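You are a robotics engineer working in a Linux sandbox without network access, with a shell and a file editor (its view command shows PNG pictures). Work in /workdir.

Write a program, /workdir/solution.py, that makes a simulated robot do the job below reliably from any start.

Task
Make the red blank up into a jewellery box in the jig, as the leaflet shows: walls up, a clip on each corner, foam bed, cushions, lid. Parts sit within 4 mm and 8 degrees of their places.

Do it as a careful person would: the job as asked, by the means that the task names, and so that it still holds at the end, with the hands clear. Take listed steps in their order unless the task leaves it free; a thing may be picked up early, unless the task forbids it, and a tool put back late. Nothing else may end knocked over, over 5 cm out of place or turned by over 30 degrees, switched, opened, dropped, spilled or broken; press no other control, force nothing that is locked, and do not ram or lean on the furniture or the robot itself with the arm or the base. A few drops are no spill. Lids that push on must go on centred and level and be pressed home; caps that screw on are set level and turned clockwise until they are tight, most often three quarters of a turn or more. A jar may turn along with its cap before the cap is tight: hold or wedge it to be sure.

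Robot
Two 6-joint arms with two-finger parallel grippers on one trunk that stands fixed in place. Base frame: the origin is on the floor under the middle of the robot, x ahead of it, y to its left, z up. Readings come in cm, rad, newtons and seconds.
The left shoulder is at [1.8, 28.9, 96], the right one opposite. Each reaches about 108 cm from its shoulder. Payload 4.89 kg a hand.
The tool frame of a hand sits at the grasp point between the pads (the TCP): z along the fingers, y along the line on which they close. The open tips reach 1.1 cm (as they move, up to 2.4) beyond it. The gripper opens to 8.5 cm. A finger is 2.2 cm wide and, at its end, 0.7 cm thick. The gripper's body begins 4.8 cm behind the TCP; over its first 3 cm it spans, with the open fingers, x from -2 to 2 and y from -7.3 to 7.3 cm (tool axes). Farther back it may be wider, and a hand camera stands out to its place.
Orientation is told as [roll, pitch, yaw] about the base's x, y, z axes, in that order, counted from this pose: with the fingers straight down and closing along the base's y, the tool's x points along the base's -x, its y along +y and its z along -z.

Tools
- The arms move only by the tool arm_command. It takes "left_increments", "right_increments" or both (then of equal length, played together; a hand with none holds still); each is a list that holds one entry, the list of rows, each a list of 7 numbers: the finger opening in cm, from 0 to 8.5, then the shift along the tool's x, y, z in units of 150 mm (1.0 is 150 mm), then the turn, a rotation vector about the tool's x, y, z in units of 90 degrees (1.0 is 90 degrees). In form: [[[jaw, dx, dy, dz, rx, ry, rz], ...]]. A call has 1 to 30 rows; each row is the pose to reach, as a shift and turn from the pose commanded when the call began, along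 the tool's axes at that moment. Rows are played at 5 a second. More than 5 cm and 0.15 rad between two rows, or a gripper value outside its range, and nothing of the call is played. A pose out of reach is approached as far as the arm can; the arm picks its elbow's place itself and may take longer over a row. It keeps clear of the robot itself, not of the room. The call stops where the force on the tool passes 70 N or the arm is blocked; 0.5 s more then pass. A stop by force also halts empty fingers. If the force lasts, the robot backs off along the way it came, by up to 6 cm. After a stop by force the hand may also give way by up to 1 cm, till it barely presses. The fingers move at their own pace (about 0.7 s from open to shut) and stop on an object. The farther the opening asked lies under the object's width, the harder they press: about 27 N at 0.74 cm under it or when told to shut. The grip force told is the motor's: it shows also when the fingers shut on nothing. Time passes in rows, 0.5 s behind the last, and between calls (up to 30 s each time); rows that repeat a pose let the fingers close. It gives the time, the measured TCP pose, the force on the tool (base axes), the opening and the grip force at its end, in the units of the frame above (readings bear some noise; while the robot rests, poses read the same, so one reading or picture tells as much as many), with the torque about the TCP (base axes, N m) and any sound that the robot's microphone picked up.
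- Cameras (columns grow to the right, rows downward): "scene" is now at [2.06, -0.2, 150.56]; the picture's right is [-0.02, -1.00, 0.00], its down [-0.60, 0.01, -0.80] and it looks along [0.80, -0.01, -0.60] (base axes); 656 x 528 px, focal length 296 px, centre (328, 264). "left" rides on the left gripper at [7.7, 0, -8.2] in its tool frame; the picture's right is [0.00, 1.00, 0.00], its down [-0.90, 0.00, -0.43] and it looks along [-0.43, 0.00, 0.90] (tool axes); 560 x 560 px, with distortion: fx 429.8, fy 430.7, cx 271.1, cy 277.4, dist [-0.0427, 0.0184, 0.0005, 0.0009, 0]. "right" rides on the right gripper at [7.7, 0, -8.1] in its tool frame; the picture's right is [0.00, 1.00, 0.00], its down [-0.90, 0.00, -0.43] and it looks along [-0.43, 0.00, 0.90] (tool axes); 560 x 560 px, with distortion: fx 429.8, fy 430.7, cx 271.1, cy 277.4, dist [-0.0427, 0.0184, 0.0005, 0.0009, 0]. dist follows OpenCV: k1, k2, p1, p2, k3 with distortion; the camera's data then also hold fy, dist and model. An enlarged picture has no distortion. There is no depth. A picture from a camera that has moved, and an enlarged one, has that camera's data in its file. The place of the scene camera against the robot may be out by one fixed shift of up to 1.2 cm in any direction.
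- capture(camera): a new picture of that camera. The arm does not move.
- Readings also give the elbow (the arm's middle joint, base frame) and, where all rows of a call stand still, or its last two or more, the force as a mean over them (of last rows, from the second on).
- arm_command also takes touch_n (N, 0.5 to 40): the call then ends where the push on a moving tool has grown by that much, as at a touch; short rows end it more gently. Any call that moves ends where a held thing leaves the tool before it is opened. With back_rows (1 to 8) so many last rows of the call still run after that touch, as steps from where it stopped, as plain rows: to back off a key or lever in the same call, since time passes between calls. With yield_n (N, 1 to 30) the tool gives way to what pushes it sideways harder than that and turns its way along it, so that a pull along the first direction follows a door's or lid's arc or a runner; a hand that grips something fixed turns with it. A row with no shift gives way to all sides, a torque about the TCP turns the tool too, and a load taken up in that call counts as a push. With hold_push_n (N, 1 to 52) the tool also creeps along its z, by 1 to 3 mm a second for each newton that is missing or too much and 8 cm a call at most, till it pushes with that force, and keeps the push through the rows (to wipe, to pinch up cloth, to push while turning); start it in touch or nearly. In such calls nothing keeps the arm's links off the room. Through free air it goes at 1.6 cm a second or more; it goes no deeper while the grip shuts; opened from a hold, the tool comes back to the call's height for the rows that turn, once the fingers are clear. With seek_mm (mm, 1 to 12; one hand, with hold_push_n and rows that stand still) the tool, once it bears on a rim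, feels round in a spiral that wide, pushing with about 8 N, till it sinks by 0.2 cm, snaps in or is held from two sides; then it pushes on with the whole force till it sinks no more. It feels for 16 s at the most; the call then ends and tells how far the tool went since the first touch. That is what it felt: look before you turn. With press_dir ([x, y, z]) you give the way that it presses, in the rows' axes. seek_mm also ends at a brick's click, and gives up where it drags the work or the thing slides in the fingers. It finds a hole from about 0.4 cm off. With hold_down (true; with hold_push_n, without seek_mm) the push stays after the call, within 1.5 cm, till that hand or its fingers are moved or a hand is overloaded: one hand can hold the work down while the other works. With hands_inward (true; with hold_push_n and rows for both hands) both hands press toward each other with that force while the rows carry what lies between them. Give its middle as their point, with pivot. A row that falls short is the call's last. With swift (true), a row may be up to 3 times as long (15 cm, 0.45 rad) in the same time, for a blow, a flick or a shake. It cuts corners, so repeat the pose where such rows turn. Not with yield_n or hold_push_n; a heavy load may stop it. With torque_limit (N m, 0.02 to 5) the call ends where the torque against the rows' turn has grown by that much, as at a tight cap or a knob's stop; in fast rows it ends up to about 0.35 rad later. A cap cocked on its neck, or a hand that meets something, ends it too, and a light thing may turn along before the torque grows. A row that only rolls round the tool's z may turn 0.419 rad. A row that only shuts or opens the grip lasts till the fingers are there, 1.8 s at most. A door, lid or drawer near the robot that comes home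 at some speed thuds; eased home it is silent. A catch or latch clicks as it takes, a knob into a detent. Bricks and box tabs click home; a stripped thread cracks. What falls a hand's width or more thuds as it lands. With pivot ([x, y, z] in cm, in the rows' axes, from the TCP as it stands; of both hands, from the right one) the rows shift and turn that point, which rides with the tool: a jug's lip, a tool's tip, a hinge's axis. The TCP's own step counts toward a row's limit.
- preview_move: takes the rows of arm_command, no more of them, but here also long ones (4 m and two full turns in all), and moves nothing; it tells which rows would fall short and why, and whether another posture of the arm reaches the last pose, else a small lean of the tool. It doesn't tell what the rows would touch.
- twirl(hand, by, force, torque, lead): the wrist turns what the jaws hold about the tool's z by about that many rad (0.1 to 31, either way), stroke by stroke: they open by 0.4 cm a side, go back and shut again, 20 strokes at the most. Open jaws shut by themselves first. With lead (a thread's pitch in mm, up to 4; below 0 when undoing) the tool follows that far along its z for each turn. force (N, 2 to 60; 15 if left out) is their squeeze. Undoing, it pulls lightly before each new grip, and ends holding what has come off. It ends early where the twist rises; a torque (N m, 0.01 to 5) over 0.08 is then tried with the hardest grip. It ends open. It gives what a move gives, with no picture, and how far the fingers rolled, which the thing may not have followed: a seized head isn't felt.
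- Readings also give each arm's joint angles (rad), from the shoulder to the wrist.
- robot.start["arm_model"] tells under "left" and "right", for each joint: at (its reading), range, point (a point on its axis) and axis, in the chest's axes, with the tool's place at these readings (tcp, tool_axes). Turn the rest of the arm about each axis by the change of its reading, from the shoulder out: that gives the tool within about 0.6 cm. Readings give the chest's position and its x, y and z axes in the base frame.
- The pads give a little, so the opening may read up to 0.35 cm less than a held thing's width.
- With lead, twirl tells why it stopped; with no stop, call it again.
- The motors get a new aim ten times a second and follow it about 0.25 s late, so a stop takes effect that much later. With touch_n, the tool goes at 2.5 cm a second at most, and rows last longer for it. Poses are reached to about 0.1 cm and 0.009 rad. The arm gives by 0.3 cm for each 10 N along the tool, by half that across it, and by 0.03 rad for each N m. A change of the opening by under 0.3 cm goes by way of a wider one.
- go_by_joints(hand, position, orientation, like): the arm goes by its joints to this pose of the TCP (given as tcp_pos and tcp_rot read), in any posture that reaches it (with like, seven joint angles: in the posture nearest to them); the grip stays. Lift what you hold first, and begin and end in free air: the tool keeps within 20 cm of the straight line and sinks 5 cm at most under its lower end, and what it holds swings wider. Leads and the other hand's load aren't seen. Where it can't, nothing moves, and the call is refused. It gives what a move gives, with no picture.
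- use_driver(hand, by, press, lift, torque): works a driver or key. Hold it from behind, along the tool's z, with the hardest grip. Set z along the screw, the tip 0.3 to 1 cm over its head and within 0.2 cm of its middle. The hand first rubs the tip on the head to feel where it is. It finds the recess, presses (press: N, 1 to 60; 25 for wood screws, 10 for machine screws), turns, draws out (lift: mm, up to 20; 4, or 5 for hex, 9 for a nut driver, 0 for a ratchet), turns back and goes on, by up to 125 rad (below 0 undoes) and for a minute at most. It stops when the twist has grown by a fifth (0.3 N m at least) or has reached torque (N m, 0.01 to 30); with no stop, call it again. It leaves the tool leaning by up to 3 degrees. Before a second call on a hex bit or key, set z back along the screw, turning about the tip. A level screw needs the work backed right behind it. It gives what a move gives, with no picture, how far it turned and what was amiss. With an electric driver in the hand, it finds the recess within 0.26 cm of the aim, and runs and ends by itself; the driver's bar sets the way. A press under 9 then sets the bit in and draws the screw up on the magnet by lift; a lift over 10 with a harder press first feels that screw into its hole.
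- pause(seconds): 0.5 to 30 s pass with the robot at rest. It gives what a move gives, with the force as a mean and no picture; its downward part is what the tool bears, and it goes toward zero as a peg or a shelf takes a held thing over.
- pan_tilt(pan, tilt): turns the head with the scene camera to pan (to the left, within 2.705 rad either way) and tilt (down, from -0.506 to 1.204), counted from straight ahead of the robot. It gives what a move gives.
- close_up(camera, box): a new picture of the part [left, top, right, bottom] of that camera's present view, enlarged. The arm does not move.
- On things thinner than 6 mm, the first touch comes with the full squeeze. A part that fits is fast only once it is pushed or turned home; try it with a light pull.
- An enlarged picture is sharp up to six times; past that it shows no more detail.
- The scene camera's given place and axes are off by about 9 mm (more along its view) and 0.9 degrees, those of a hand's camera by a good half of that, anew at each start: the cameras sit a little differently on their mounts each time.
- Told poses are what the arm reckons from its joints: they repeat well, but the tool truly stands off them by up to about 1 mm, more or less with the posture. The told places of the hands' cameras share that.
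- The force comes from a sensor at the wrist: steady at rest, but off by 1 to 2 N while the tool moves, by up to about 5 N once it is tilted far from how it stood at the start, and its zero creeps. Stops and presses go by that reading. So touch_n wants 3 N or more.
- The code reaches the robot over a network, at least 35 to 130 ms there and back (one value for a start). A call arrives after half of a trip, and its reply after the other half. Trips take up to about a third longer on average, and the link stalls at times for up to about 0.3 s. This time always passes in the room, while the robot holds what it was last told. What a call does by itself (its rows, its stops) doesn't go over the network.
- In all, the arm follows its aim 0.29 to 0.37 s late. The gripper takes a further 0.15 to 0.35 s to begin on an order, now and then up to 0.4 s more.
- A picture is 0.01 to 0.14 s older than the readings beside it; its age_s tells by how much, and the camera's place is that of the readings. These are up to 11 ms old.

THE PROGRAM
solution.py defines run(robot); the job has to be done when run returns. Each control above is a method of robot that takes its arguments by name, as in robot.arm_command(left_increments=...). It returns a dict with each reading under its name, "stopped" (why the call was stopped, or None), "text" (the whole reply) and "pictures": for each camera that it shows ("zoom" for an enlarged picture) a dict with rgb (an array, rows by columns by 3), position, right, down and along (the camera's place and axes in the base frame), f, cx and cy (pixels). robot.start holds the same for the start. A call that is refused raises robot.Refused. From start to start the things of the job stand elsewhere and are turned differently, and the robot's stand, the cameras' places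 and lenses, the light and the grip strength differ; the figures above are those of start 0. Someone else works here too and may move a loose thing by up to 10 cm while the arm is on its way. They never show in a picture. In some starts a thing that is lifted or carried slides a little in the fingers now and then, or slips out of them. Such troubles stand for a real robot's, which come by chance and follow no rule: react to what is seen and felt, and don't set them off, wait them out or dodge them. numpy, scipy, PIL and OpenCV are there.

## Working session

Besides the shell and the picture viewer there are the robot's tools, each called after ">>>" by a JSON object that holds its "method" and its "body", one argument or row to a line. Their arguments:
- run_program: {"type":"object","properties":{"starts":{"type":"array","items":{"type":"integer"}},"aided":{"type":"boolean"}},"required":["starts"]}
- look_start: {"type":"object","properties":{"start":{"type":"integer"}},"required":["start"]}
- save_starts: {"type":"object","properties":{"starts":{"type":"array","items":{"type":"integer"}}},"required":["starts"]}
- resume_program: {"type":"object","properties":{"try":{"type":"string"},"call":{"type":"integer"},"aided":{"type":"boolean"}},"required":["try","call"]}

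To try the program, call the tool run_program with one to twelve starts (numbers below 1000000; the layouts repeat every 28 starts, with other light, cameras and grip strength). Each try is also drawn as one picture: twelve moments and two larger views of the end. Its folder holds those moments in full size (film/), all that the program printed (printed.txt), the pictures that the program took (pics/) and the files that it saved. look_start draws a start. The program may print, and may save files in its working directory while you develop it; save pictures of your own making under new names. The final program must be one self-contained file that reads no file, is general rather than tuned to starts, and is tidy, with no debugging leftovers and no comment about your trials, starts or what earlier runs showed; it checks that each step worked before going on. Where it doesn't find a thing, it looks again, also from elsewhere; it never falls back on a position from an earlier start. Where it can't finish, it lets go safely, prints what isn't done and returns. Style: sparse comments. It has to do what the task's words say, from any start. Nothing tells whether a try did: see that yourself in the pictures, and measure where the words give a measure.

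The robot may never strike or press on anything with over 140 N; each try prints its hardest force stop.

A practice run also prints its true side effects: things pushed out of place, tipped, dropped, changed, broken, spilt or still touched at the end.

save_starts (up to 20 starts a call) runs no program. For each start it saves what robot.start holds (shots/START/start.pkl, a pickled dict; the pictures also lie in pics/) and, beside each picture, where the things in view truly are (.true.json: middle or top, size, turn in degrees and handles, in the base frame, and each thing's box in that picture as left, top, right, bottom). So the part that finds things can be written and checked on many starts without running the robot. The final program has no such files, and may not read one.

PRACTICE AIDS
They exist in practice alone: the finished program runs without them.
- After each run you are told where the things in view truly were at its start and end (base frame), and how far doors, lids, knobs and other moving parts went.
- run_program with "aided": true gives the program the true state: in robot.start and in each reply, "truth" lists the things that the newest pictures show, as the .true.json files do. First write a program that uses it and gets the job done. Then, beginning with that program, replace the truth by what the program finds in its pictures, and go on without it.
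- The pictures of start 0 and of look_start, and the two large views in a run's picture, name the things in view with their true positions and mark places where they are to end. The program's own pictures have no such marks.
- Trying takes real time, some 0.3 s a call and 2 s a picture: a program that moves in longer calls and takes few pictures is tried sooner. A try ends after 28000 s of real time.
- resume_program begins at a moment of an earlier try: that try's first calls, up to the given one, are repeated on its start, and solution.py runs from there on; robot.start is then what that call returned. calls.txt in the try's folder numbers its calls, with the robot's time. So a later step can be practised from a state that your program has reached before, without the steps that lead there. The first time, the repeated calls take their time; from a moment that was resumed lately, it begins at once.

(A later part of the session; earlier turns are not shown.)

```bash
cd /workdir/dev; cat c1_core.py c2_shapes.py
```

```text
import itertools
from math import acos, asin, atan2, cos, hypot, pi, radians, sin, sqrt

import cv2
import numpy as np
from scipy.spatial import ConvexHull, cKDTree
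from scipy.spatial.transform import Rotation

# Lengths are in cm, angles in rad; a pose is a 4 x 4 matrix in the base frame.
EX, EY, EZ = np.eye(3)
DOWN = np.diag([-1.0, 1.0, -1.0])


class Trouble(Exception):
    pass


def unit(v):
    v = np.asarray(v, float)
    return v / np.maximum(np.linalg.norm(v, axis=-1, keepdims=True), 1e-12)


def turn(vector):
    return cv2.Rodrigues(np.array(vector, float))[0]


def turn_of(R):
    return Rotation.from_matrix(R[:3, :3]).as_rotvec()


def pose(p=(0, 0, 0), R=None):
    T = np.eye(4)
    T[:3, 3] = p
    if R is not None:
        T[:3, :3] = R
    return T


def level(p, yaw=0.0):
    return pose(p, turn(EZ * yaw))


def inv(T):
    return pose(-T[:3, :3].T @ T[:3, 3], T[:3, :3].T)


def apply(T, points):
    return np.asarray(points, float) @ T[:3, :3].T + T[:3, 3]


def shifted(T, by):
    return pose(T[:3, 3] + by, T[:3, :3])


def raised(T, by):
    return shifted(T, EZ * by)


def yaw_of(T):
    return atan2(T[1, 0] - T[0, 1], T[0, 0] + T[1, 1])


def tilt_of(T):
    return acos(np.clip(T[2, 2], -1, 1))


def apart(A, B):
    """Distance and angle between two poses."""
    c = (np.sum(A[:3, :3] * B[:3, :3]) - 1) / 2
    return np.linalg.norm(A[:3, 3] - B[:3, 3]), acos(np.clip(c, -1, 1))


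def between(A, B, k):
    w = turn_of(A[:3, :3].T @ B[:3, :3])
    return pose(A[:3, 3] + k * (B[:3, 3] - A[:3, 3]), A[:3, :3] @ turn(k * w))


def wrap(a):
    return (a + pi) % (2 * pi) - pi


# ---------------------------------------------------------------- arms and cameras

class View:
    """An undistorted picture and the pose of the hand that took it."""

    def __init__(self, picture, hand, arm):
        self.rgb = np.ascontiguousarray(picture['rgb'])
        self.f, self.centre = picture['f'], np.array([picture['cx'], picture['cy']])
        self.hand, self.arm, self.gap = hand, arm, arm.gap
        self.size = np.array(self.rgb.shape[1::-1])
        self.cache = {}

    @property
    def camera(self):
        return self.hand @ self.arm.mount

    def project(self, points, camera=None):
        q = apply(inv(self.camera if camera is None else camera), points)
        return q[..., :2] / np.maximum(q[..., 2:], 1.0) * self.f + self.centre

    def rays(self, pixels):
        q = (np.asarray(pixels, float) - self.centre) / self.f
        return unit(np.concatenate([q, np.ones_like(q[..., :1])], -1) @ self.camera[:3, :3].T)

    def on_plane(self, pixels, z):
        origin, d = self.camera[:3, 3], self.rays(pixels)
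        return origin + d * (z - origin[2]) / d[..., 2:]


class Arm:
    def __init__(self, robot, side):
        self.robot, self.side = robot, side
        self.read(robot.start)
        self.aim, self.jaw = self.pose, min(self.gap, 8.5)
        pic = robot.start['pictures'][side]
        axes = Rotation.from_matrix(np.column_stack([pic['right'], pic['down'], pic['along']])).as_matrix()
        self.mount = self.told_mount = inv(self.pose) @ pose(pic['position'], axes)
        self.balance = np.ones(3, np.float32)
        self.lens, self.frame = (pic['f'], pic['cx'], pic['cy']), pic['rgb'].shape[1::-1]
        model = robot.start['arm_model'][side]
        joint, axis = np.array(model['point']), np.array(model['axis'])
        self.base = joint[0] + robot.start['chest position']
        across = np.eye(3) - np.outer(axis[1], axis[1])
        self.upper = np.linalg.norm(across @ (joint[3] - joint[1]))
        self.fore = np.linalg.norm(across @ (joint[4] - joint[3]))
        self.offset = (joint[5] - joint[0]) @ axis[1]
        self.knuckle = abs((joint[6] - joint[5]) @ axis[5])
        self.length = abs((np.array(model['tcp']) - joint[5]) @ axis[6])

    def read(self, reply):
        s = self.side
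        self.pose = pose(reply[s + '_tcp_pos'], Rotation.from_euler('xyz', reply[s + '_tcp_rot']).as_matrix() @ DOWN)
        self.gap, self.squeeze = reply[s + '_finger_gap'], reply[s + '_finger_force']
        self.force, self.stopped = np.array(reply[s + '_force']), reply['stopped']

    def posture(self, T):
        """Spare reach, wrist spin and wrist place for a tool pose; None if the arm cannot take it."""
        z = T[:3, 2]
        w = T[:3, 3] - self.length * z - self.base
        r = hypot(w[0], w[1])
        if r < 25:
            return None
        heading = atan2(w[1], w[0]) - asin(self.offset / r)
        ahead, side = np.array([cos(heading), sin(heading), 0]), np.array([-sin(heading), cos(heading), 0])
        za, zs = z @ ahead, z @ side
        if abs(zs) > 0.9:
            return None
        link = (za * EZ - z[2] * ahead) / hypot(za, z[2])
        p = w - self.knuckle * link
        spare = self.upper + self.fore - hypot(p @ ahead, p[2])
        spin = atan2(link @ T[:3, 1], -link @ T[:3, 0])
        if not 0.8 < spare < 50 or abs(spin) > 2.95:
            return None
        return spare, spin, p + self.base

    def leaning(self, point, lean, spin=0.0):
        """Tool pose at a point, leaning away from the shoulder and spun about its own axis."""
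        d = np.asarray(point) - self.base
        heading = atan2(d[1], d[0]) - asin(self.offset / hypot(d[0], d[1]))
        return pose(point, turn(EZ * heading) @ turn(-EY * lean) @ DOWN @ turn(EZ * spin))

    def play(self, poses, hold=0, **options):
        """Runs through closely spaced poses; tells whether the last one was reached without a stop."""
        poses = list(poses) + [poses[-1]] * hold
        for first in range(0, len(poses), 30):
            part, back = poses[first:first + 30], inv(self.aim)
            rows = [[float(v) for v in (self.jaw, *(D[:3, 3] / 15), *(turn_of(D) / (pi / 2)))]
                    for D in (back @ T for T in part)]
            self.read(self.robot.arm_command(**{self.side + '_increments': [rows]}, **options))
            self.aim = part[-1]
            off = apart(self.aim, self.pose)
            if self.stopped or off[0] > 0.6 or off[1] > 0.06:
                self.aim = self.pose
                return False
        return True

    def move(self, *targets, step=4.0, swing=0.14, jaw=None, hold=0, **options):
        if jaw is not None:
            self.jaw = float(np.clip(jaw, 0, 8.5))
        poses, last = [], self.aim
        for T in targets:
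            distance, angle = apart(last, T)
            n = int(max(distance / step, angle / swing)) + 1
            poses += [between(last, T, (k + 1) / n) for k in range(n)]
            last = T
        return self.play(poses, hold, **options)

    def spins(self, A, B):
        """Poses from A to B that lean the short way and spin the way the wrist allows."""
        axis = np.cross(A[:3, 2], B[:3, 2])
        lean = unit(axis) * atan2(np.linalg.norm(axis), A[:3, 2] @ B[:3, 2])
        rest = turn_of((turn(lean) @ A[:3, :3]).T @ B[:3, :3])[2]
        a, b = self.posture(A), self.posture(B)
        if a and b:
            rest += 2 * pi * round((b[1] - a[1] - rest) / (2 * pi))
        n = int(max(apart(A, B)[0] / 4.5, hypot(np.linalg.norm(lean), rest) / 0.13)) + 1
        return [pose(A[:3, 3] + k * (B[:3, 3] - A[:3, 3]), turn(k * lean) @ A[:3, :3] @ turn(EZ * k * rest))
                for k in np.arange(1, n + 1) / n]

    def go(self, *targets, jaw=None, hold=0):
        if jaw is not None:
            self.jaw = float(np.clip(jaw, 0, 8.5))
        poses = [self.aim]
        for T in targets:
            poses += self.spins(poses[-1], T)
        return self.play(poses[1:], hold)

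    def grip(self, jaw):
        self.move(self.aim, jaw=jaw, hold=4)

    def rest(self, seconds=0.5):
        self.read(self.robot.pause(seconds=seconds))

    def look(self, point=None, width=None):
        """A picture: the whole view, or an enlarged one of about that width round a point."""
        w, h = self.frame
        box = [0, 0, w, h]
        if point is not None:
            f, cx, cy = self.lens
            q = apply(inv(self.pose @ self.mount), point)
            half = np.clip(f * width / q[2] / 2, w / 12, min(w, h) / 2)
            u = np.clip(cx + f * q[0] / q[2], half, w - half)
            v = np.clip(cy + f * q[1] / q[2], half, h - half)
            box = [int(round(c)) for c in (u - half, v - half, u + half, v + half)]
        return View(self.robot.close_up(camera=self.side, box=box)['pictures']['zoom'], self.pose, self)

    def sighting(self, point, distance, lean, spin=0.0):
        """Tool pose that has a point in the middle of the camera's view."""
        T = self.leaning(point, lean, spin)
        return shifted(T, -T[:3, :3] @ (self.mount[:3, 3] + distance * self.mount[:3, 2]))


# ---------------------------------------------------------------- shapes

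def block(xs, ys, zs):
    return np.array(list(itertools.product(xs, ys, zs)), float)


def prism(profile, x0, x1):
    """A (y, z) profile drawn along x."""
    return np.array([(x, y, z) for x in (x0, x1) for y, z in profile], float)


def swapped(points):
    return points[:, [1, 0, 2]]


class Shape:
    """A union of convex pieces, each given by its corners."""

    def __init__(self, pieces, spacing=None, unseen=(), play=0.04, smooth=False):
        self.spacing, self.play, self.smooth = spacing, play, smooth
        self.pieces = [np.asarray(p, float) for p in pieces]
        self.hulls = [ConvexHull(p) for p in self.pieces]
        self.planes = [np.unique(h.equations.round(5), axis=0) for h in self.hulls]
        corners = np.vstack([p for k, p in enumerate(self.pieces) if k not in unseen])
        self.corners = corners[ConvexHull(corners).vertices]
        if spacing:
            self.points, self.along, self.sides = self.creases(spacing, unseen)

    def depth(self, points):
        """Negative inside; outside, a lower bound of the distance."""
        return np.min([(points @ e[:, :3].T + e[:, 3]).max(-1) for e in self.planes], axis=0)

    def creases(self, spacing, unseen):
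        """Points along the edges, with each edge's direction and the normals of its two faces."""
        points, along, sides = [], [], []
        for k, (corners, hull) in enumerate(zip(self.pieces, self.hulls)):
            for i, face in enumerate(hull.simplices if k not in unseen else []):
                for c, j in enumerate(hull.neighbors[i]):
                    normals = hull.equations[[i, j], :3]
                    a, b = corners[np.delete(face, c)]
                    n = int(np.linalg.norm(b - a) / spacing + 0.3)
                    if j > i and normals[0] @ normals[1] < 0.97:
                        points += [a + (b - a) * (m + 0.5) / n for m in range(n)]
                        along += [unit(b - a)] * n
                        sides += [normals] * n
        points, along, sides = np.array(points), np.array(along), np.array(sides)
        u = unit(np.cross(along, [0.31, 0.57, 0.76]))
        angles = np.arange(32)[:, None, None] * pi / 16
        ring = points + 0.01 * (np.cos(angles) * u + np.sin(angles) * np.cross(along, u))
        inside = (self.depth(ring) < 0).sum(0)
        keep = (abs(inside - 16) > 1) & (inside < 31)
        for i, j in cKDTree(points).query_pairs(spacing / 3):
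            keep[j] &= not (keep[i] and abs(along[i] @ along[j]) > 0.99 and
                            np.linalg.norm(np.cross(points[j] - points[i], along[i])) < 0.01)
        return points[keep], along[keep], sides[keep]

    def hides(self, eye, points, grow=-0.004):
        """Which points lie behind the shape as seen from the eye."""
        hidden, d = np.zeros(len(points), bool), points - eye
        for e in self.planes:
            start, rate = e[:, :3] @ eye + e[:, 3] - grow, d @ e[:, :3].T
            t = -start / np.where(abs(rate) < 1e-9, 1e-9, rate)
            enter, leave = np.where(rate < -1e-9, t, 0).max(1), np.where(rate < -1e-9, 1, t).min(1)
            hidden |= np.maximum(enter, 0) < np.minimum(leave, 1)
        return hidden

    def outline(self, eye):
        seen = ~self.hides(eye, self.points)
        if self.smooth:
            seen &= (self.sides * (eye - self.points)[:, None]).sum(2).prod(1) < 0
        return self.points[seen], self.along[seen]

    def skin(self, spacing):
        """Points all over the surface."""
        points = []
        for corners, hull in zip(self.pieces, self.hulls):
            for a, b, c in corners[hull.simplices]:
                n = int(max(np.linalg.norm([a - b, b - c, c - a], axis=1)) / spacing) + 1
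                i, j = np.triu_indices(n + 1)
                points.append(a + np.outer(i / n, b - a) + np.outer((n - j) / n, c - a))
        points = np.vstack(points)
        return points[np.unique((points / spacing * 1.5).round(), axis=0, return_index=True)[1]]


def tip_reach(gap):
    """How far the finger tips stand beyond the TCP."""
    return sqrt(5.75 ** 2 - (gap / 2 - 0.57) ** 2) - 3.3


def finger_pieces(gap):
    y, z = gap / 2, tip_reach(gap)
    pad = block((-1.1, 1.1), (y, y + 0.7), (z - 3.8, z))
    back = np.vstack([block((-1.1, 1.1), (y + 0.3, y + 0.9), (z - 1.2,)),
                      block((-1.35, 1.35), (y + 0.1, y + 1.7), (z - 3.8,)),
                      block((-1.35, 1.35), (y + 0.1, y + 3.1), (z - 4.7, z - 5.7))])
    links = np.vstack([block((-1.95, 1.95), (y + 0.2, y + 1.4), (z - 4.0,)),
                       block((-1.95, 1.95), (y + 3.1,), (z - 4.8,)),
                       block((-1.95, 1.95), (0.7, 6.3 + gap / 14), (-6.2 - gap / 5, -9.5))])
    return [p * (1, side, 1) for p in (pad, back, links) for side in (1, -1)]


def fingers(gap, known={}):
    gap = round(max(gap, 0.0), 1)
    if gap not in known:
        known[gap] = Shape(finger_pieces(gap))
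    return known[gap]


def jig_shape(inner=(5.15, 6.65), width=1.4, lengths=(3.5, 2.2), high=1.92, slope=(0.58, 0.68), plate=(6.8, 8.3)):
    pieces = [block((-plate[0], plate[0]), (-plate[1], plate[1]), (-0.6, 0))]
    for k in (0, 1):
        a = inner[k]
        rail = prism([(a, 0), (a + width, 0), (a + width, high), (a + slope[0], high), (a, high - slope[1])],
                     -lengths[k], lengths[k])
        pieces += [(rail if k else swapped(rail)) * (s, s, 1) for s in (1, -1)]
    pieces += [block((-7.8, 7.8), (-4.9, 4.9), (-0.6, -0.05)), block((-4.0, 4.0), (-9.3, 9.3), (-0.6, -0.05)),
               block((-12, 12), (-12, 12), (-2, -0.6))]
    return Shape(pieces, 0.35, unseen=(5, 6, 7))


def clip_shape(wall=0.26, slot=0.24, roof=0.25, inner=1.12, lead=0.28, lead2=0.27, tip=0.09, bevel=0.11, long=2.4, high=1.6, iwall=0.22):
    """An L-shaped channel, open below, with its outer corner toward -x, -y."""
    a, b, c = wall, wall + slot, wall + slot + iwall
    outer = prism([(0, -high), (0, -roof), (a, -roof), (a, lead - high), (tip, -high)], 0, long)
    top = prism([(0, -roof), (0, -bevel), (bevel, 0), (c, 0), (c, -roof)], bevel, long)
    lip = prism([(b, -roof), (c, -roof), (c, -inner), (c - tip, -inner), (b, lead2 - inner)], b, long)
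    return Shape([p + (-long / 2, -long / 2, high / 2) for q in (outer, top, lip) for p in (q, swapped(q))], 0.12, play=0.02)


def rounded(half, radius):
    ways = unit(block((0, 1), (0, 1), (0, 1))[1:])
    return np.vstack([(np.array(half) - radius + radius * ways) * s for s in block((-1, 1), (-1, 1), (-1, 1))])


def cushion_shape(wide=1.8, long=3.15, high=1.35, gap=0.05, radius=0.3):
    half = rounded((wide, (long - gap) / 2, high), radius)
    return Shape([half + EY * s * (long + gap) / 2 for s in (1, -1)], 0.2, play=0.04, smooth=True)


def bed_shape(long=6.05, wide=4.55, high=0.8, bar=0.85, end=4.65, side=3.25):
    z = (-high, high)
    return Shape([block((-bar, bar), (-side, side), z)] + [
        p * (s, s, 1) for s in (1, -1)
        for p in (block((-long, long), (side, wide), z), block((end, long), (-side, side), z))], 0.35)


def lid_shape(long=7.25, wide=5.75, high=1.5, ribbon=0.74, kx=0.8, ky=1.0, kz=2.0, bx=3.6, by=1.4, bz=1.7, bl=0.2):
    """The origin is in the middle of the top face, under the knot."""
    loop = np.vstack([block((kx,), (-0.5, 0.5), (0.5, 1.4)), block((bx,), (-by, by), (bl, bz))])
    return Shape([block((-long, long), (-wide, wide), (-high, 0)), block((-ribbon, ribbon), (-wide, wide), (0, 0.02)),
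                  block((-kx, kx), (-ky, ky), (0, kz)), loop, loop * (-1, 1, 1)], 0.35, unseen=(2, 3, 4))


# The blank's base, and its hinges: each with x along the crease and y along the flat wall.
HALF, WALL = np.array([5.0, 6.5]), 3.0
HINGES = [level((*(HALF * (-sin(a), cos(a))), 0), a) for a in (pi / 2, pi, -pi / 2, 0)]


def wall_block(k, short=0.0):
    return block((short - HALF[1 - k % 2], HALF[1 - k % 2] - short), (0, WALL), (-0.1, 0.1))


def blank_shape(folds=(0, 0, 0, 0), unseen=(), short=0.15):
    """The blank with its near, right, far and left walls folded up by these angles."""
    walls = [apply(HINGES[k] @ pose(R=turn(EX * fold)), wall_block(k, short)) for k, fold in enumerate(folds)]
    return Shape(walls + [block((-HALF[0], HALF[0]), (-HALF[1], HALF[1]), (-0.1, 0.1))], 0.4, unseen)


def tray_shape(a, b, high, wall):
    """An open box with its origin under the middle of its floor."""
    z = (0, high)
    return Shape([p * (s, s, 1) for s in (1, -1) for p in (block((a - wall, a), (-b, b), z), block((-a, a), (b - wall, b), z))]
                 + [block((-a, a), (-b, b), (0, 0.2))], 0.5, unseen=(4,), play=0.08)


def hand_points(gap, known={}):
    """Points on the fingers, closely spaced at the tips, and on the hand's body and camera."""
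    gap = round(gap, 1)
    if gap not in known:
        tips = fingers(gap).skin(0.25)
        rest = Shape(finger_pieces(gap) + [block((-4, 4), (-4.5, 4.5), (-7.5, -20)),
                                           block((4, 10.5), (-2.5, 2.5), (-6.5, -13))]).skin(0.9)
        edge = tip_reach(gap) - 2.0
        known[gap] = np.vstack([tips[tips[:, 2] > edge], rest[rest[:, 2] <= edge]]).astype(np.float32)
    return known[gap]


# Heights over the jig's plate, and the board that carries the jig and the blank's stand.
RAILS, BOARD, TABLE = 1.92, -0.68, -2.08
JIG = jig_shape()
FIXTURE = Shape(JIG.pieces[:7] + [block((-13.5, 9.5), (-39, 44), (TABLE, BOARD)), block((-5.3, 1.3), (17.3, 23.7), (BOARD, RAILS))])
TRAYS = [tray_shape(7.5, 8.5, 7.0, 0.8), tray_shape(6.25, 5.75, 1.6, 0.25), tray_shape(5.9, 5.4, 1.85, 0.25)]
```

```bash
cd /workdir/dev; cat c3_fit.py c4_find.py c5_site.py
```

```text
# ---------------------------------------------------------------- fitting shapes to pictures

def tones(view, blur):
    """The picture smoothed, on a scale where contrast does not depend on the light."""
    if blur not in view.cache:
        view.cache[blur] = np.log(cv2.GaussianBlur(view.rgb.astype(np.float32), (0, 0), blur) + 14)
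    return view.cache[blur]


def sample(image, pixels):
    pixels = np.asarray(pixels, np.float32)
    flat = pixels.reshape(-1, pixels.shape[-2], 2)
    out = cv2.remap(image, flat, None, cv2.INTER_LINEAR, borderMode=cv2.BORDER_REPLICATE)
    return out.reshape(pixels.shape[:-1] + image.shape[2:])


def seen_edges(view, shape, T, screens=()):
    """Edge points of a posed shape that the view shows: shape's frame, pixels, and pixel normals."""
    eye = view.camera[:3, 3]
    points, along = shape.outline(apply(inv(T), eye))
    world = apply(T, points)
    uv = view.project(world)
    keep = np.all((uv > 3) & (uv < view.size - 4), axis=1)
    for screen, S, grow in [(fingers(view.gap), view.hand, 0.08), *screens]:
        keep &= ~screen.hides(apply(inv(S), eye), apply(inv(S), world), grow)
    t = view.project(world + 0.05 * along @ T[:3, :3].T) - uv
    keep &= np.linalg.norm(t, axis=1) > 0.012 * view.f / np.linalg.norm(T[:3, 3] - eye)
    t = unit(t[keep])
    return points[keep], uv[keep], np.column_stack([-t[:, 1], t[:, 0]])


def contrast(view, uv, normals, reach, blur):
    """Strength of the picture's edges along each normal, from -reach to reach pixels."""
    steps = np.arange(-reach - 1, reach + 2)[None, :, None]
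    line, side = uv[:, None] + steps * normals[:, None], normals[:, None, ::-1] * (1, -1) * 1.5 * blur
    profile = sum(sample(tones(view, blur), line + k * side) for k in (-1, 0, 1)) / 3
    return np.linalg.norm(profile[:, 2:] - profile[:, :-2], axis=2) * max(blur, 1)


def nearest_edges(view, uv, normals, reach):
    blur = 1.0 if reach < 8 else 2.0
    g = contrast(view, uv, normals, reach + 1, blur)
    mid, steps = g[:, 1:-1], np.arange(-reach, reach + 1)
    peaks = (mid >= g[:, :-2]) & (mid > g[:, 2:])
    worth = peaks * np.minimum(mid, 0.25) * np.exp(-(steps / (0.8 * reach)) ** 2)
    i, k = np.arange(len(uv)), worth.argmax(1)
    a, b, c = g[i, k], g[i, k + 1], g[i, k + 2]
    offset = steps[k] + np.clip(0.5 * (a - c) / np.minimum(a - 2 * b + c, -1e-6), -0.5, 0.5)
    return offset, np.clip(b / 0.08 - 0.4, 0, 1) * peaks[i, k]


def best_shift(view, uv, normals, reach):
    """The shift in the picture that lays an outline best on the picture's edges."""
    image = tones(view, 2.0)
    gx, gy = (cv2.Sobel(image, cv2.CV_32F, k, 1 - k) / 2 for k in (1, 0))
    products = np.dstack([(gx * gx).sum(2), 2 * (gx * gy).sum(2), (gy * gy).sum(2)])
    steps = np.arange(-reach, reach + 1, 2)
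    shifts = np.array(list(itertools.product(steps, steps)))
    weights = np.column_stack([normals[:, 0] ** 2, normals.prod(1), normals[:, 1] ** 2])
    strength = np.sqrt(np.maximum((sample(products, shifts[:, None] + uv) * weights).sum(2), 0))
    return shifts[np.minimum(strength, 0.35).mean(1).argmax()]


def fit(views, shape, T, reaches, slack=(1, 1, 1, 0.3, 0.3, 0.3), axes=np.eye(3), screens=(), hunt=0.0, mount=False):
    """Refines a pose on the edges in the views; gives it with the share of edges that agree.

    reaches: search distances in cm, round by round. slack: how far the pose may be out along and about axes.
    hunt: the first round looks that far for the outline as a whole. mount: also corrects the camera's mount.
    """
    first, arm = T, views[0].arm
    stiffness = 1 / np.array([*slack, *([0.8] * 3 + [0.02] * 3 if mount else [])]) ** 2
    frame = np.kron(np.eye(2), axes)
    agree = 0.0
    for round_, reach in enumerate(reaches):
        matches = []
        for view in views:
            points, uv, normals = seen_edges(view, shape, T, screens)
            if len(points) < 8:
                continue
            scale = view.f / np.linalg.norm(T[:3, 3] - view.camera[:3, 3])
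            if hunt and not round_:
                uv = uv + best_shift(view, uv, normals, int(hunt * scale))
            pixels = max(int(reach * scale), 3)
            offset, weight = nearest_edges(view, uv, normals, pixels)
            matches.append((view, points, normals, (uv * normals).sum(1) + offset, weight, scale, pixels))
        if not matches:
            return first, 0.0
        for attempt in range(4):
            drift = list(frame.T @ np.r_[T[:3, 3] - first[:3, 3], turn_of(T[:3, :3] @ first[:3, :3].T)])
            if mount:
                change = inv(arm.told_mount) @ arm.mount
                drift += [*change[:3, 3], *turn_of(change)]
            H, g, good = np.diag(stiffness), -stiffness * drift, []
            for view, points, normals, found, weight, scale, pixels in matches:
                camera, world = view.camera, apply(T, points)
                q = apply(inv(camera), world)
                miss = found - (view.project(world) * normals).sum(1)
                slope = np.column_stack([normals, -(normals * q[:, :2]).sum(1) / q[:, 2]]) * view.f / q[:, 2:]
                push = slope @ camera[:3, :3].T
                J = np.hstack([push, np.cross(world - T[:3, 3], push)]) @ frame
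                if mount:
                    J = np.hstack([J, -slope, -np.cross(q, slope)])
                width = 1e3 if hunt and not round_ and not attempt else pixels / 3
                w = weight / (1 + (miss / width) ** 2) ** 2 * 30 / len(points) / (0.03 * scale) ** 2
                H, g = H + J.T @ (J * w[:, None]), g + J.T @ (w * miss)
                good.append(weight * (abs(miss) < max(1.5, shape.play * scale)))
            step = np.linalg.solve(H, g)
            move = frame @ step[:6]
            T = pose(T[:3, 3] + move[:3], turn(move[3:]) @ T[:3, :3])
            if mount:
                arm.mount = arm.mount @ pose(step[6:9], turn(step[9:]))
            agree = np.concatenate(good).mean()
    return T, agree


# ---------------------------------------------------------------- finding things

def hues(view, blur=1.2):
    """Brightness and the shares of green and blue against red, with the camera's cast taken out."""
    key = 'hues', blur
    if key not in view.cache:
        r, g, b = cv2.split(cv2.GaussianBlur(view.rgb.astype(np.float32), (0, 0), blur) * view.arm.balance + 2)
        view.cache[key] = r, g / r, b / r
    return view.cache[key]


def gold(view):
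    r, g, b = hues(view)
    return (g > 0.3 + 0.8 * np.minimum(b, 0.45)) & (r > 18) & (b < 0.39 + 1.4 * np.clip(g - 0.78, 0, 0.25))


def beige(view):
    r, g, b = hues(view, 2.0)
    return (r > 35) & (b > 0.72) & (b < 0.89) & (g > 0.63 + 0.34 * b) & (g < 1.03)


def black(view):
    r, g, b = hues(view, 1.5)
    return (b > 0.9) & (g > 0.85) & (r < 0.5 * np.median(r[b < 0.7]))


def red(view):
    r, g, b = hues(view)
    return (g < 0.5) & (r > 30) & (b > 0.6 * g)


def rotation_grid(n):
    """Evenly spread rotations, on a spiral over the unit quaternions."""
    s = np.arange(n) + 0.5
    r, q, a, b = np.sqrt(s / n), np.sqrt(1 - s / n), 2 * pi * s / sqrt(2), 2 * pi * s / 1.533751168755
    return Rotation.from_quat(np.column_stack([r * np.sin(a), r * np.cos(a), q * np.sin(b), q * np.cos(b)])).as_matrix()


def tangent_planes(view, mask, n=24):
    """Planes through the camera that touch the mask from all sides."""
    pixels = cv2.convexHull(cv2.findNonZero(mask.astype(np.uint8)))[:, 0].astype(float)
    ways = np.column_stack([np.cos(np.arange(n) * 2 * pi / n), np.sin(np.arange(n) * 2 * pi / n)])
    touch = pixels[(pixels @ ways.T).argmax(0)]
    keep = np.all((touch > 2) & (touch < view.size - 3), axis=1)
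    normals = unit(np.column_stack([ways, -((touch - view.centre) * ways).sum(1) / view.f]))[keep] @ view.camera[:3, :3].T
    return np.column_stack([normals, normals @ view.camera[:3, 3]])


def wedge_in(planes, corners, rotations, give):
    """For each rotation, the place where the corners best touch the planes, and what misfit is left."""
    N = planes[:, :3]
    wanted = planes[:, 3] - (N @ (rotations @ corners.T)).max(2)
    w = np.ones_like(wanted)
    for _ in range(4):
        H = (w @ (N[:, :, None] * N[:, None]).reshape(-1, 9)).reshape(-1, 3, 3) + 1e-9 * np.eye(3)
        places = np.linalg.solve(H, ((w * wanted) @ N)[..., None])[..., 0]
        miss = ((places @ N.T - wanted) / give) ** 2
        w = 1 / (1 + miss)
    return places, np.log1p(miss).mean(1)


def guesses(planes, corners, rotations, give, count):
    """The poses that fit the planes best and differ from each other."""
    cost = wedge_in(planes, corners, rotations, give)[1]
    jolts = Rotation.from_rotvec(block(*[np.linspace(-1, 1, 5)] * 3))
    found = []
    while len(found) < count and cost.min() < 1e3:
        R = rotations[cost.argmin()]
        cost[(rotations * R).sum((1, 2)) > 1 + 2 * cos(0.4)] = 1e3
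        for size in (0.16, 0.06):
            near = (jolts ** size).as_matrix() @ R
            places, misfit = wedge_in(planes, corners, near, give)
            R = near[misfit.argmin()]
        found.append((misfit.min(), pose(places[misfit.argmin()], R)))
    return found


def silhouette(view, shape, T):
    mask = np.zeros(view.rgb.shape[:2], np.uint8)
    for corners in shape.pieces:
        cv2.fillConvexPoly(mask, cv2.convexHull(view.project(apply(T, corners)).round().astype(np.int32)), 1)
    return mask > 0


def evidence(view, shape, T, screens=()):
    """Length of the edges that a view bears out, less a part of those that it doesn't."""
    points, uv, normals = seen_edges(view, shape, T, screens)
    if not len(points):
        return 0.0
    play = shape.play * view.f / np.linalg.norm(T[:3, 3] - view.camera[:3, 3])
    offset, weight = nearest_edges(view, uv, normals, max(int(2 * play), 3))
    return (weight * np.exp(-(offset / max(1.5 * play, 1.5)) ** 2) - 0.3).sum() * shape.spacing


def disc(width):
    k = max(int(width / 2), 1) * 2 + 1
    return cv2.getStructuringElement(cv2.MORPH_ELLIPSE, (k, k))


class Kind:
    """What a part looks like: its shape and colour, the thinnest piece of it, and how it may lie."""

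    def __init__(self, name, shape, colour, thin, rotations, bridge=0.15):
        self.name, self.shape, self.colour, self.rotations = name, shape, colour, rotations
        self.thin, self.bridge = thin, bridge
        self.skin = shape.skin(0.4)
        self.radius = np.linalg.norm(shape.corners, axis=1).max()

    def accepts(self, edges, colour):
        return edges > 1.2 and colour > 0.5

    def mask(self, view, point, allowed):
        scale = view.f / np.linalg.norm(point - view.camera[:3, 3])
        mask = self.colour(view) & ~silhouette(view, fingers(view.gap), view.hand)
        if allowed and self.colour is not gold:
            pixels = np.dstack(np.meshgrid(*map(np.arange, view.size)))
            mask &= allowed(view.on_plane(pixels, point[2] - 1))
        mask = cv2.morphologyEx(mask.astype(np.uint8), cv2.MORPH_CLOSE, disc(0.1 * scale))
        return cv2.morphologyEx(mask, cv2.MORPH_OPEN, disc(self.thin * scale)), scale

    def blob(self, view, point, allowed):
        """The patch of the part's colour that lies nearest to a point."""
        mask, scale = self.mask(view, point, allowed)
        size = self.radius * scale
        mask &= cv2.circle(np.zeros_like(mask), tuple(view.project(point).astype(int).tolist()), int(1.6 * size), 1, -1)
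        n, labels, stats, middles = cv2.connectedComponentsWithStats(cv2.dilate(mask, disc(self.bridge * scale)))
        worth = stats[1:, 4] * np.exp(-(np.linalg.norm(middles[1:] - view.project(point), axis=1) / size) ** 2)
        if n < 2 or worth.max() < 0.05 * size ** 2:
            return None
        return (labels == worth.argmax() + 1) & (mask > 0)

    def refine(self, views, T, reach=1.0, screens=(), free=0.3):
        r = self.radius * reach
        return fit(views, self.shape, T, [max(r * k, 2.5 * self.shape.play) for k in (0.1, 0.06, 0.03, 0.0)],
                   slack=(0.2 * r,) * 3 + (free,) * 3, screens=screens)[0]

    def support(self, views, T, screens=()):
        """How well the views bear out a pose: by edges and by colour."""
        edges, colour = [], []
        for view in views:
            S = fit([view], self.shape, T, [3 * self.shape.play], (0.03,) * 3 + (0.003,) * 3, screens=screens)[0]
            inside = silhouette(view, self.shape, S) & ~silhouette(view, fingers(view.gap), view.hand)
            edges.append(evidence(view, self.shape, S, screens) / self.radius)
            colour.append((self.colour(view) & inside).sum() / (inside.sum() + 1))
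        return np.mean(edges), np.mean(colour)

    def locate(self, views, point, allowed=None, screens=(), count=10):
        """Candidate poses of the part near a point, the best first, each as (edge support, colour share, pose)."""
        blobs = [(view, self.blob(view, point, allowed)) for view in views]
        planes = [tangent_planes(view, blob) for view, blob in blobs if blob is not None]
        if not planes or sum(map(len, planes)) < 12:
            return []
        found = []
        for _, T in guesses(np.vstack(planes), self.shape.corners, self.rotations, 0.04 * self.radius, count):
            T = self.refine(views, T, screens=screens)
            if all(apart(T, other[2])[1] > 0.05 for other in found):
                found.append((*self.support(views, T, screens), T))
        return sorted(found, key=lambda f: -f[0] - 3 * f[1])


TURNS = rotation_grid(4000)
HALF_TURNS = TURNS[(TURNS[:, 2, 2] > 0) & (TURNS[:, 0, 0] > 0)]
LYING = HALF_TURNS[HALF_TURNS[:, 2, 2] > 0.75]
CLIP = Kind('clip', clip_shape(), gold, 0.08, TURNS)
CUSHION = Kind('cushion', cushion_shape(), beige, 1.7, HALF_TURNS)
BED = Kind('foam bed', bed_shape(), black, 0.7, LYING)
LID = Kind('lid', lid_shape(), red, 1.0, LYING, 1.8)
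BLANK = Kind('blank', blank_shape(), red, 1.0, LYING)


# ---------------------------------------------------------------- the bench

def plan_view(view, image, frame, xs, ys, z):
    """An image of a view laid on a level plane, and where the view covers the plane."""
    grid = np.dstack([*np.meshgrid(xs, ys, indexing='ij'), np.full((len(xs), len(ys)), z)])
    uv = view.project(apply(frame, grid))
    free = 1 - cv2.dilate(silhouette(view, fingers(view.gap), view.hand).astype(np.uint8), disc(20))
    return sample(image, uv), np.all((uv > 2) & (uv < view.size - 3), axis=2) & (sample(free, uv) > 0)


def jig_in(view, z):
    """The likeliest place of the jig in a view: a grey plate with four brown rails, on wood."""
    cell, mid = 0.25, view.on_plane(view.centre, z)
    steps = np.arange(-45, 45, cell)
    image, covered = plan_view(view, np.minimum(hues(view)[2], 1.1), level(mid), steps, steps, 0)
    image[~covered] = 0.6
    u = np.arange(-11, 11.1, cell)
    best = (0, None)
    for yaw in np.radians(np.arange(-15, 16, 3)):
        p = np.dstack([*np.meshgrid(u, u, indexing='ij'), np.zeros((len(u), len(u)))]) @ turn(EZ * yaw)
        model = (abs(p[..., 0]) < 6.8) & (abs(p[..., 1]) < 8.3) & (JIG.depth(p + EZ) > 0.15)
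        match = cv2.matchTemplate(image, model.astype(np.float32), cv2.TM_CCOEFF_NORMED)
        i, j = np.unravel_index(match.argmax(), match.shape)
        if match[i, j] > best[0]:
            best = match[i, j], level(mid + (steps[i] - u[0], steps[j] - u[0], 0), yaw)
    return best


def grey_balance(views, J):
    """Gains that make the jig's plate grey."""
    spots = apply(J, block(np.linspace(-3, 3, 9), np.linspace(-4, 4, 9), (0,)))
    colours = np.array([np.median(sample(view.rgb, view.project(spots)), axis=0) for view in views])
    return (1 / (colours / colours.mean(1, keepdims=True)).mean(0)).astype(np.float32)


def table_edges(views, J):
    """Where the table ends in front and on the right, in the jig's frame."""
    xs, ys = np.arange(-30, 10, 0.25), np.arange(-65, 0, 0.25)
    wooden = seen = 0
    for view in views:
        r, g, b = hues(view)
        image, covered = plan_view(view, ((b < 0.72) & (g > 0.68)).astype(np.float32), J, xs, ys, TABLE)
        wooden, seen = wooden + image * covered, seen + covered
    front = wooden[:, ys > -38].sum(1) > 0.35 * seen[:, ys > -38].sum(1) + 1
    right = wooden[xs > -13].sum(0) > 0.35 * seen[xs > -13].sum(0) + 1
    return xs[max(np.flatnonzero(~front & (xs < -13)), default=0)], ys[max(np.flatnonzero(~right & (ys < -38)), default=0)]


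def rim_match(views, J, shape, xs, ys):
    """For each place, how well the rim of an open box fits the views there, and at what yaw."""
    a, b, high = shape.corners.max(0)
    edges, seen = np.zeros((2, len(xs), len(ys))), 0
    for view in views:
        image, covered = plan_view(view, tones(view, 1.0), J, xs, ys, TABLE + high)
        for k in (0, 1):
            slope = np.linalg.norm(cv2.Sobel(image, cv2.CV_32F, k, 1 - k), axis=2) / 8
            edges[k] += np.sqrt(np.minimum(slope, 0.2)) * covered
        seen = seen + covered
    edges /= np.maximum(seen, 1)
    u, yaws = np.arange(-55, 56) * (xs[1] - xs[0]), np.radians(np.arange(-24, 25, 1.5))
    match = np.ones((len(yaws), len(xs), len(ys))) * (xs > 8.5 + a)[:, None]
    for n, yaw in enumerate(yaws):
        p = abs(np.dstack(np.meshgrid(u, u, indexing='ij')) @ turn(EZ * yaw)[:2, :2])
        for k, (across, along) in enumerate([(a, b), (b, a)]):
            lines = np.exp(-((p[..., k] - across + 0.1) / 0.2) ** 2) * (p[..., 1 - k] < along)
            match[n] *= cv2.filter2D(edges[k], -1, lines / lines.sum(), borderType=cv2.BORDER_CONSTANT)
    return match.max(0), yaws[match.argmax(0)]


def trays_in(views, J):
    """The open boxes that stand behind the board."""
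    xs, ys = np.arange(7, 31, 0.2), np.arange(-50, 26, 0.2)
    match, yaws = map(np.array, zip(*[rim_match(views, J, shape, xs, ys) for shape in TRAYS]))
    found = []
    for _ in TRAYS:
        k, i, j = np.unravel_index(match.argmax(), match.shape)
        T, agree = fit(views, TRAYS[k], J @ level((xs[i], ys[j], TABLE), yaws[k, i, j]), [0.3, 0.25, 0.2],
                       slack=(0.5, 0.5, 0.01, 0.001, 0.001, 0.05))
        log('tray', k, match[k, i, j], agree, (inv(J) @ T)[:3, 3], np.degrees(yaw_of(T)))
        match[k], match[..., abs(ys - ys[j]) < 10] = 0, 0
        if agree > 0.2:
            found.append((TRAYS[k], T))
    return found


def sightings(views, kind, z, allowed):
    """Places where several views agree that a part of that kind may lie, the likeliest first."""
    hits = []
    for view in views:
        mask, scale = kind.mask(view, view.on_plane(view.centre, z), allowed)
        n, _, stats, middles = cv2.connectedComponentsWithStats(cv2.dilate(mask, disc(max(kind.bridge, 0.3) * scale)))
        for box, middle in zip(stats[1:], middles[1:]):
            point = view.on_plane(middle, z)
            size = kind.radius * view.f / np.linalg.norm(point - view.camera[:3, 3])
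            if 0.25 < box[4] / size ** 2 < 5 and allowed(point):
                hits.append((min(box[4] / size ** 2, 1.2) * (np.linalg.norm(view.rays(middle)[:2]) < 0.8), point))
    places = []
    while hits:
        worth, points = np.array([h[0] for h in hits]) + 1e-3, np.array([h[1] for h in hits])
        near = np.linalg.norm(points[:, None] - points, axis=2) < 0.6 + 0.7 * kind.radius
        group = near[(near @ worth).argmax()]
        places.append((worth[group].sum(), np.average(points[group], axis=0, weights=worth[group] ** 2)))
        hits = [hit for hit, taken in zip(hits, group) if not taken]
    return places


class Ground:
    """The height of everything on the bench, as it is and with safety margins round it."""
    CELL, MARGINS = 0.1, (0.0, 0.1, 0.2, 0.35, 0.6, 1.2)

    def __init__(self, J, solids):
        self.corner = J[:2, 3] + (-35, -70)
        height = np.full((750, 1400), J[2, 3] + TABLE, np.float32)
        for shape, T in solids:
            for corners in shape.pieces:
                self.add(height, apply(T, corners))
        self.maps = [cv2.dilate(height, disc(2 * m / self.CELL + 0.1)) + m / 2 if m else height for m in self.MARGINS]

    def cells(self, points):
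        return np.clip(((points[..., :2] - self.corner) / self.CELL + 0.5).astype(np.int32), 0, (749, 1399))

    def add(self, height, corners):
        (i0, j0), (i1, j1) = self.cells(np.array([corners.min(0), corners.max(0)]))
        x, y = self.corner[0] + np.arange(i0, i1 + 1)[:, None] * self.CELL, self.corner[1] + np.arange(j0, j1 + 1) * self.CELL
        top, bottom = np.inf, -np.inf
        for a, b, c, d in np.unique(ConvexHull(corners).equations.round(5), axis=0):
            z = -(a * x + b * y + d - 0.02) / (c if abs(c) > 1e-4 else 1e-4)
            top, bottom = (np.minimum(top, z), bottom) if c > -1e-4 else (top, np.maximum(bottom, z))
        patch = height[i0:i1 + 1, j0:j1 + 1]
        patch[:] = np.where(top >= bottom, np.maximum(patch, top), patch)

    def sunk(self, points, level=0):
        """How deep each point lies under the ground."""
        cells = self.cells(points)
        return self.maps[level][cells[..., 0], cells[..., 1]] - points[..., 2]

    def clearance(self, points):
        """The widest margin that all the points keep; below zero where they run into something."""
        points = points[self.sunk(points, -1) > 0]
        if not len(points):
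            return self.MARGINS[-1]
        for level in range(len(self.MARGINS) - 2, -1, -1):
            depth = self.sunk(points, level)
            points = points[depth > 0]
            if not len(points):
                return self.MARGINS[level]
        return -0.1 * depth.max() - 0.004 * len(points)
```

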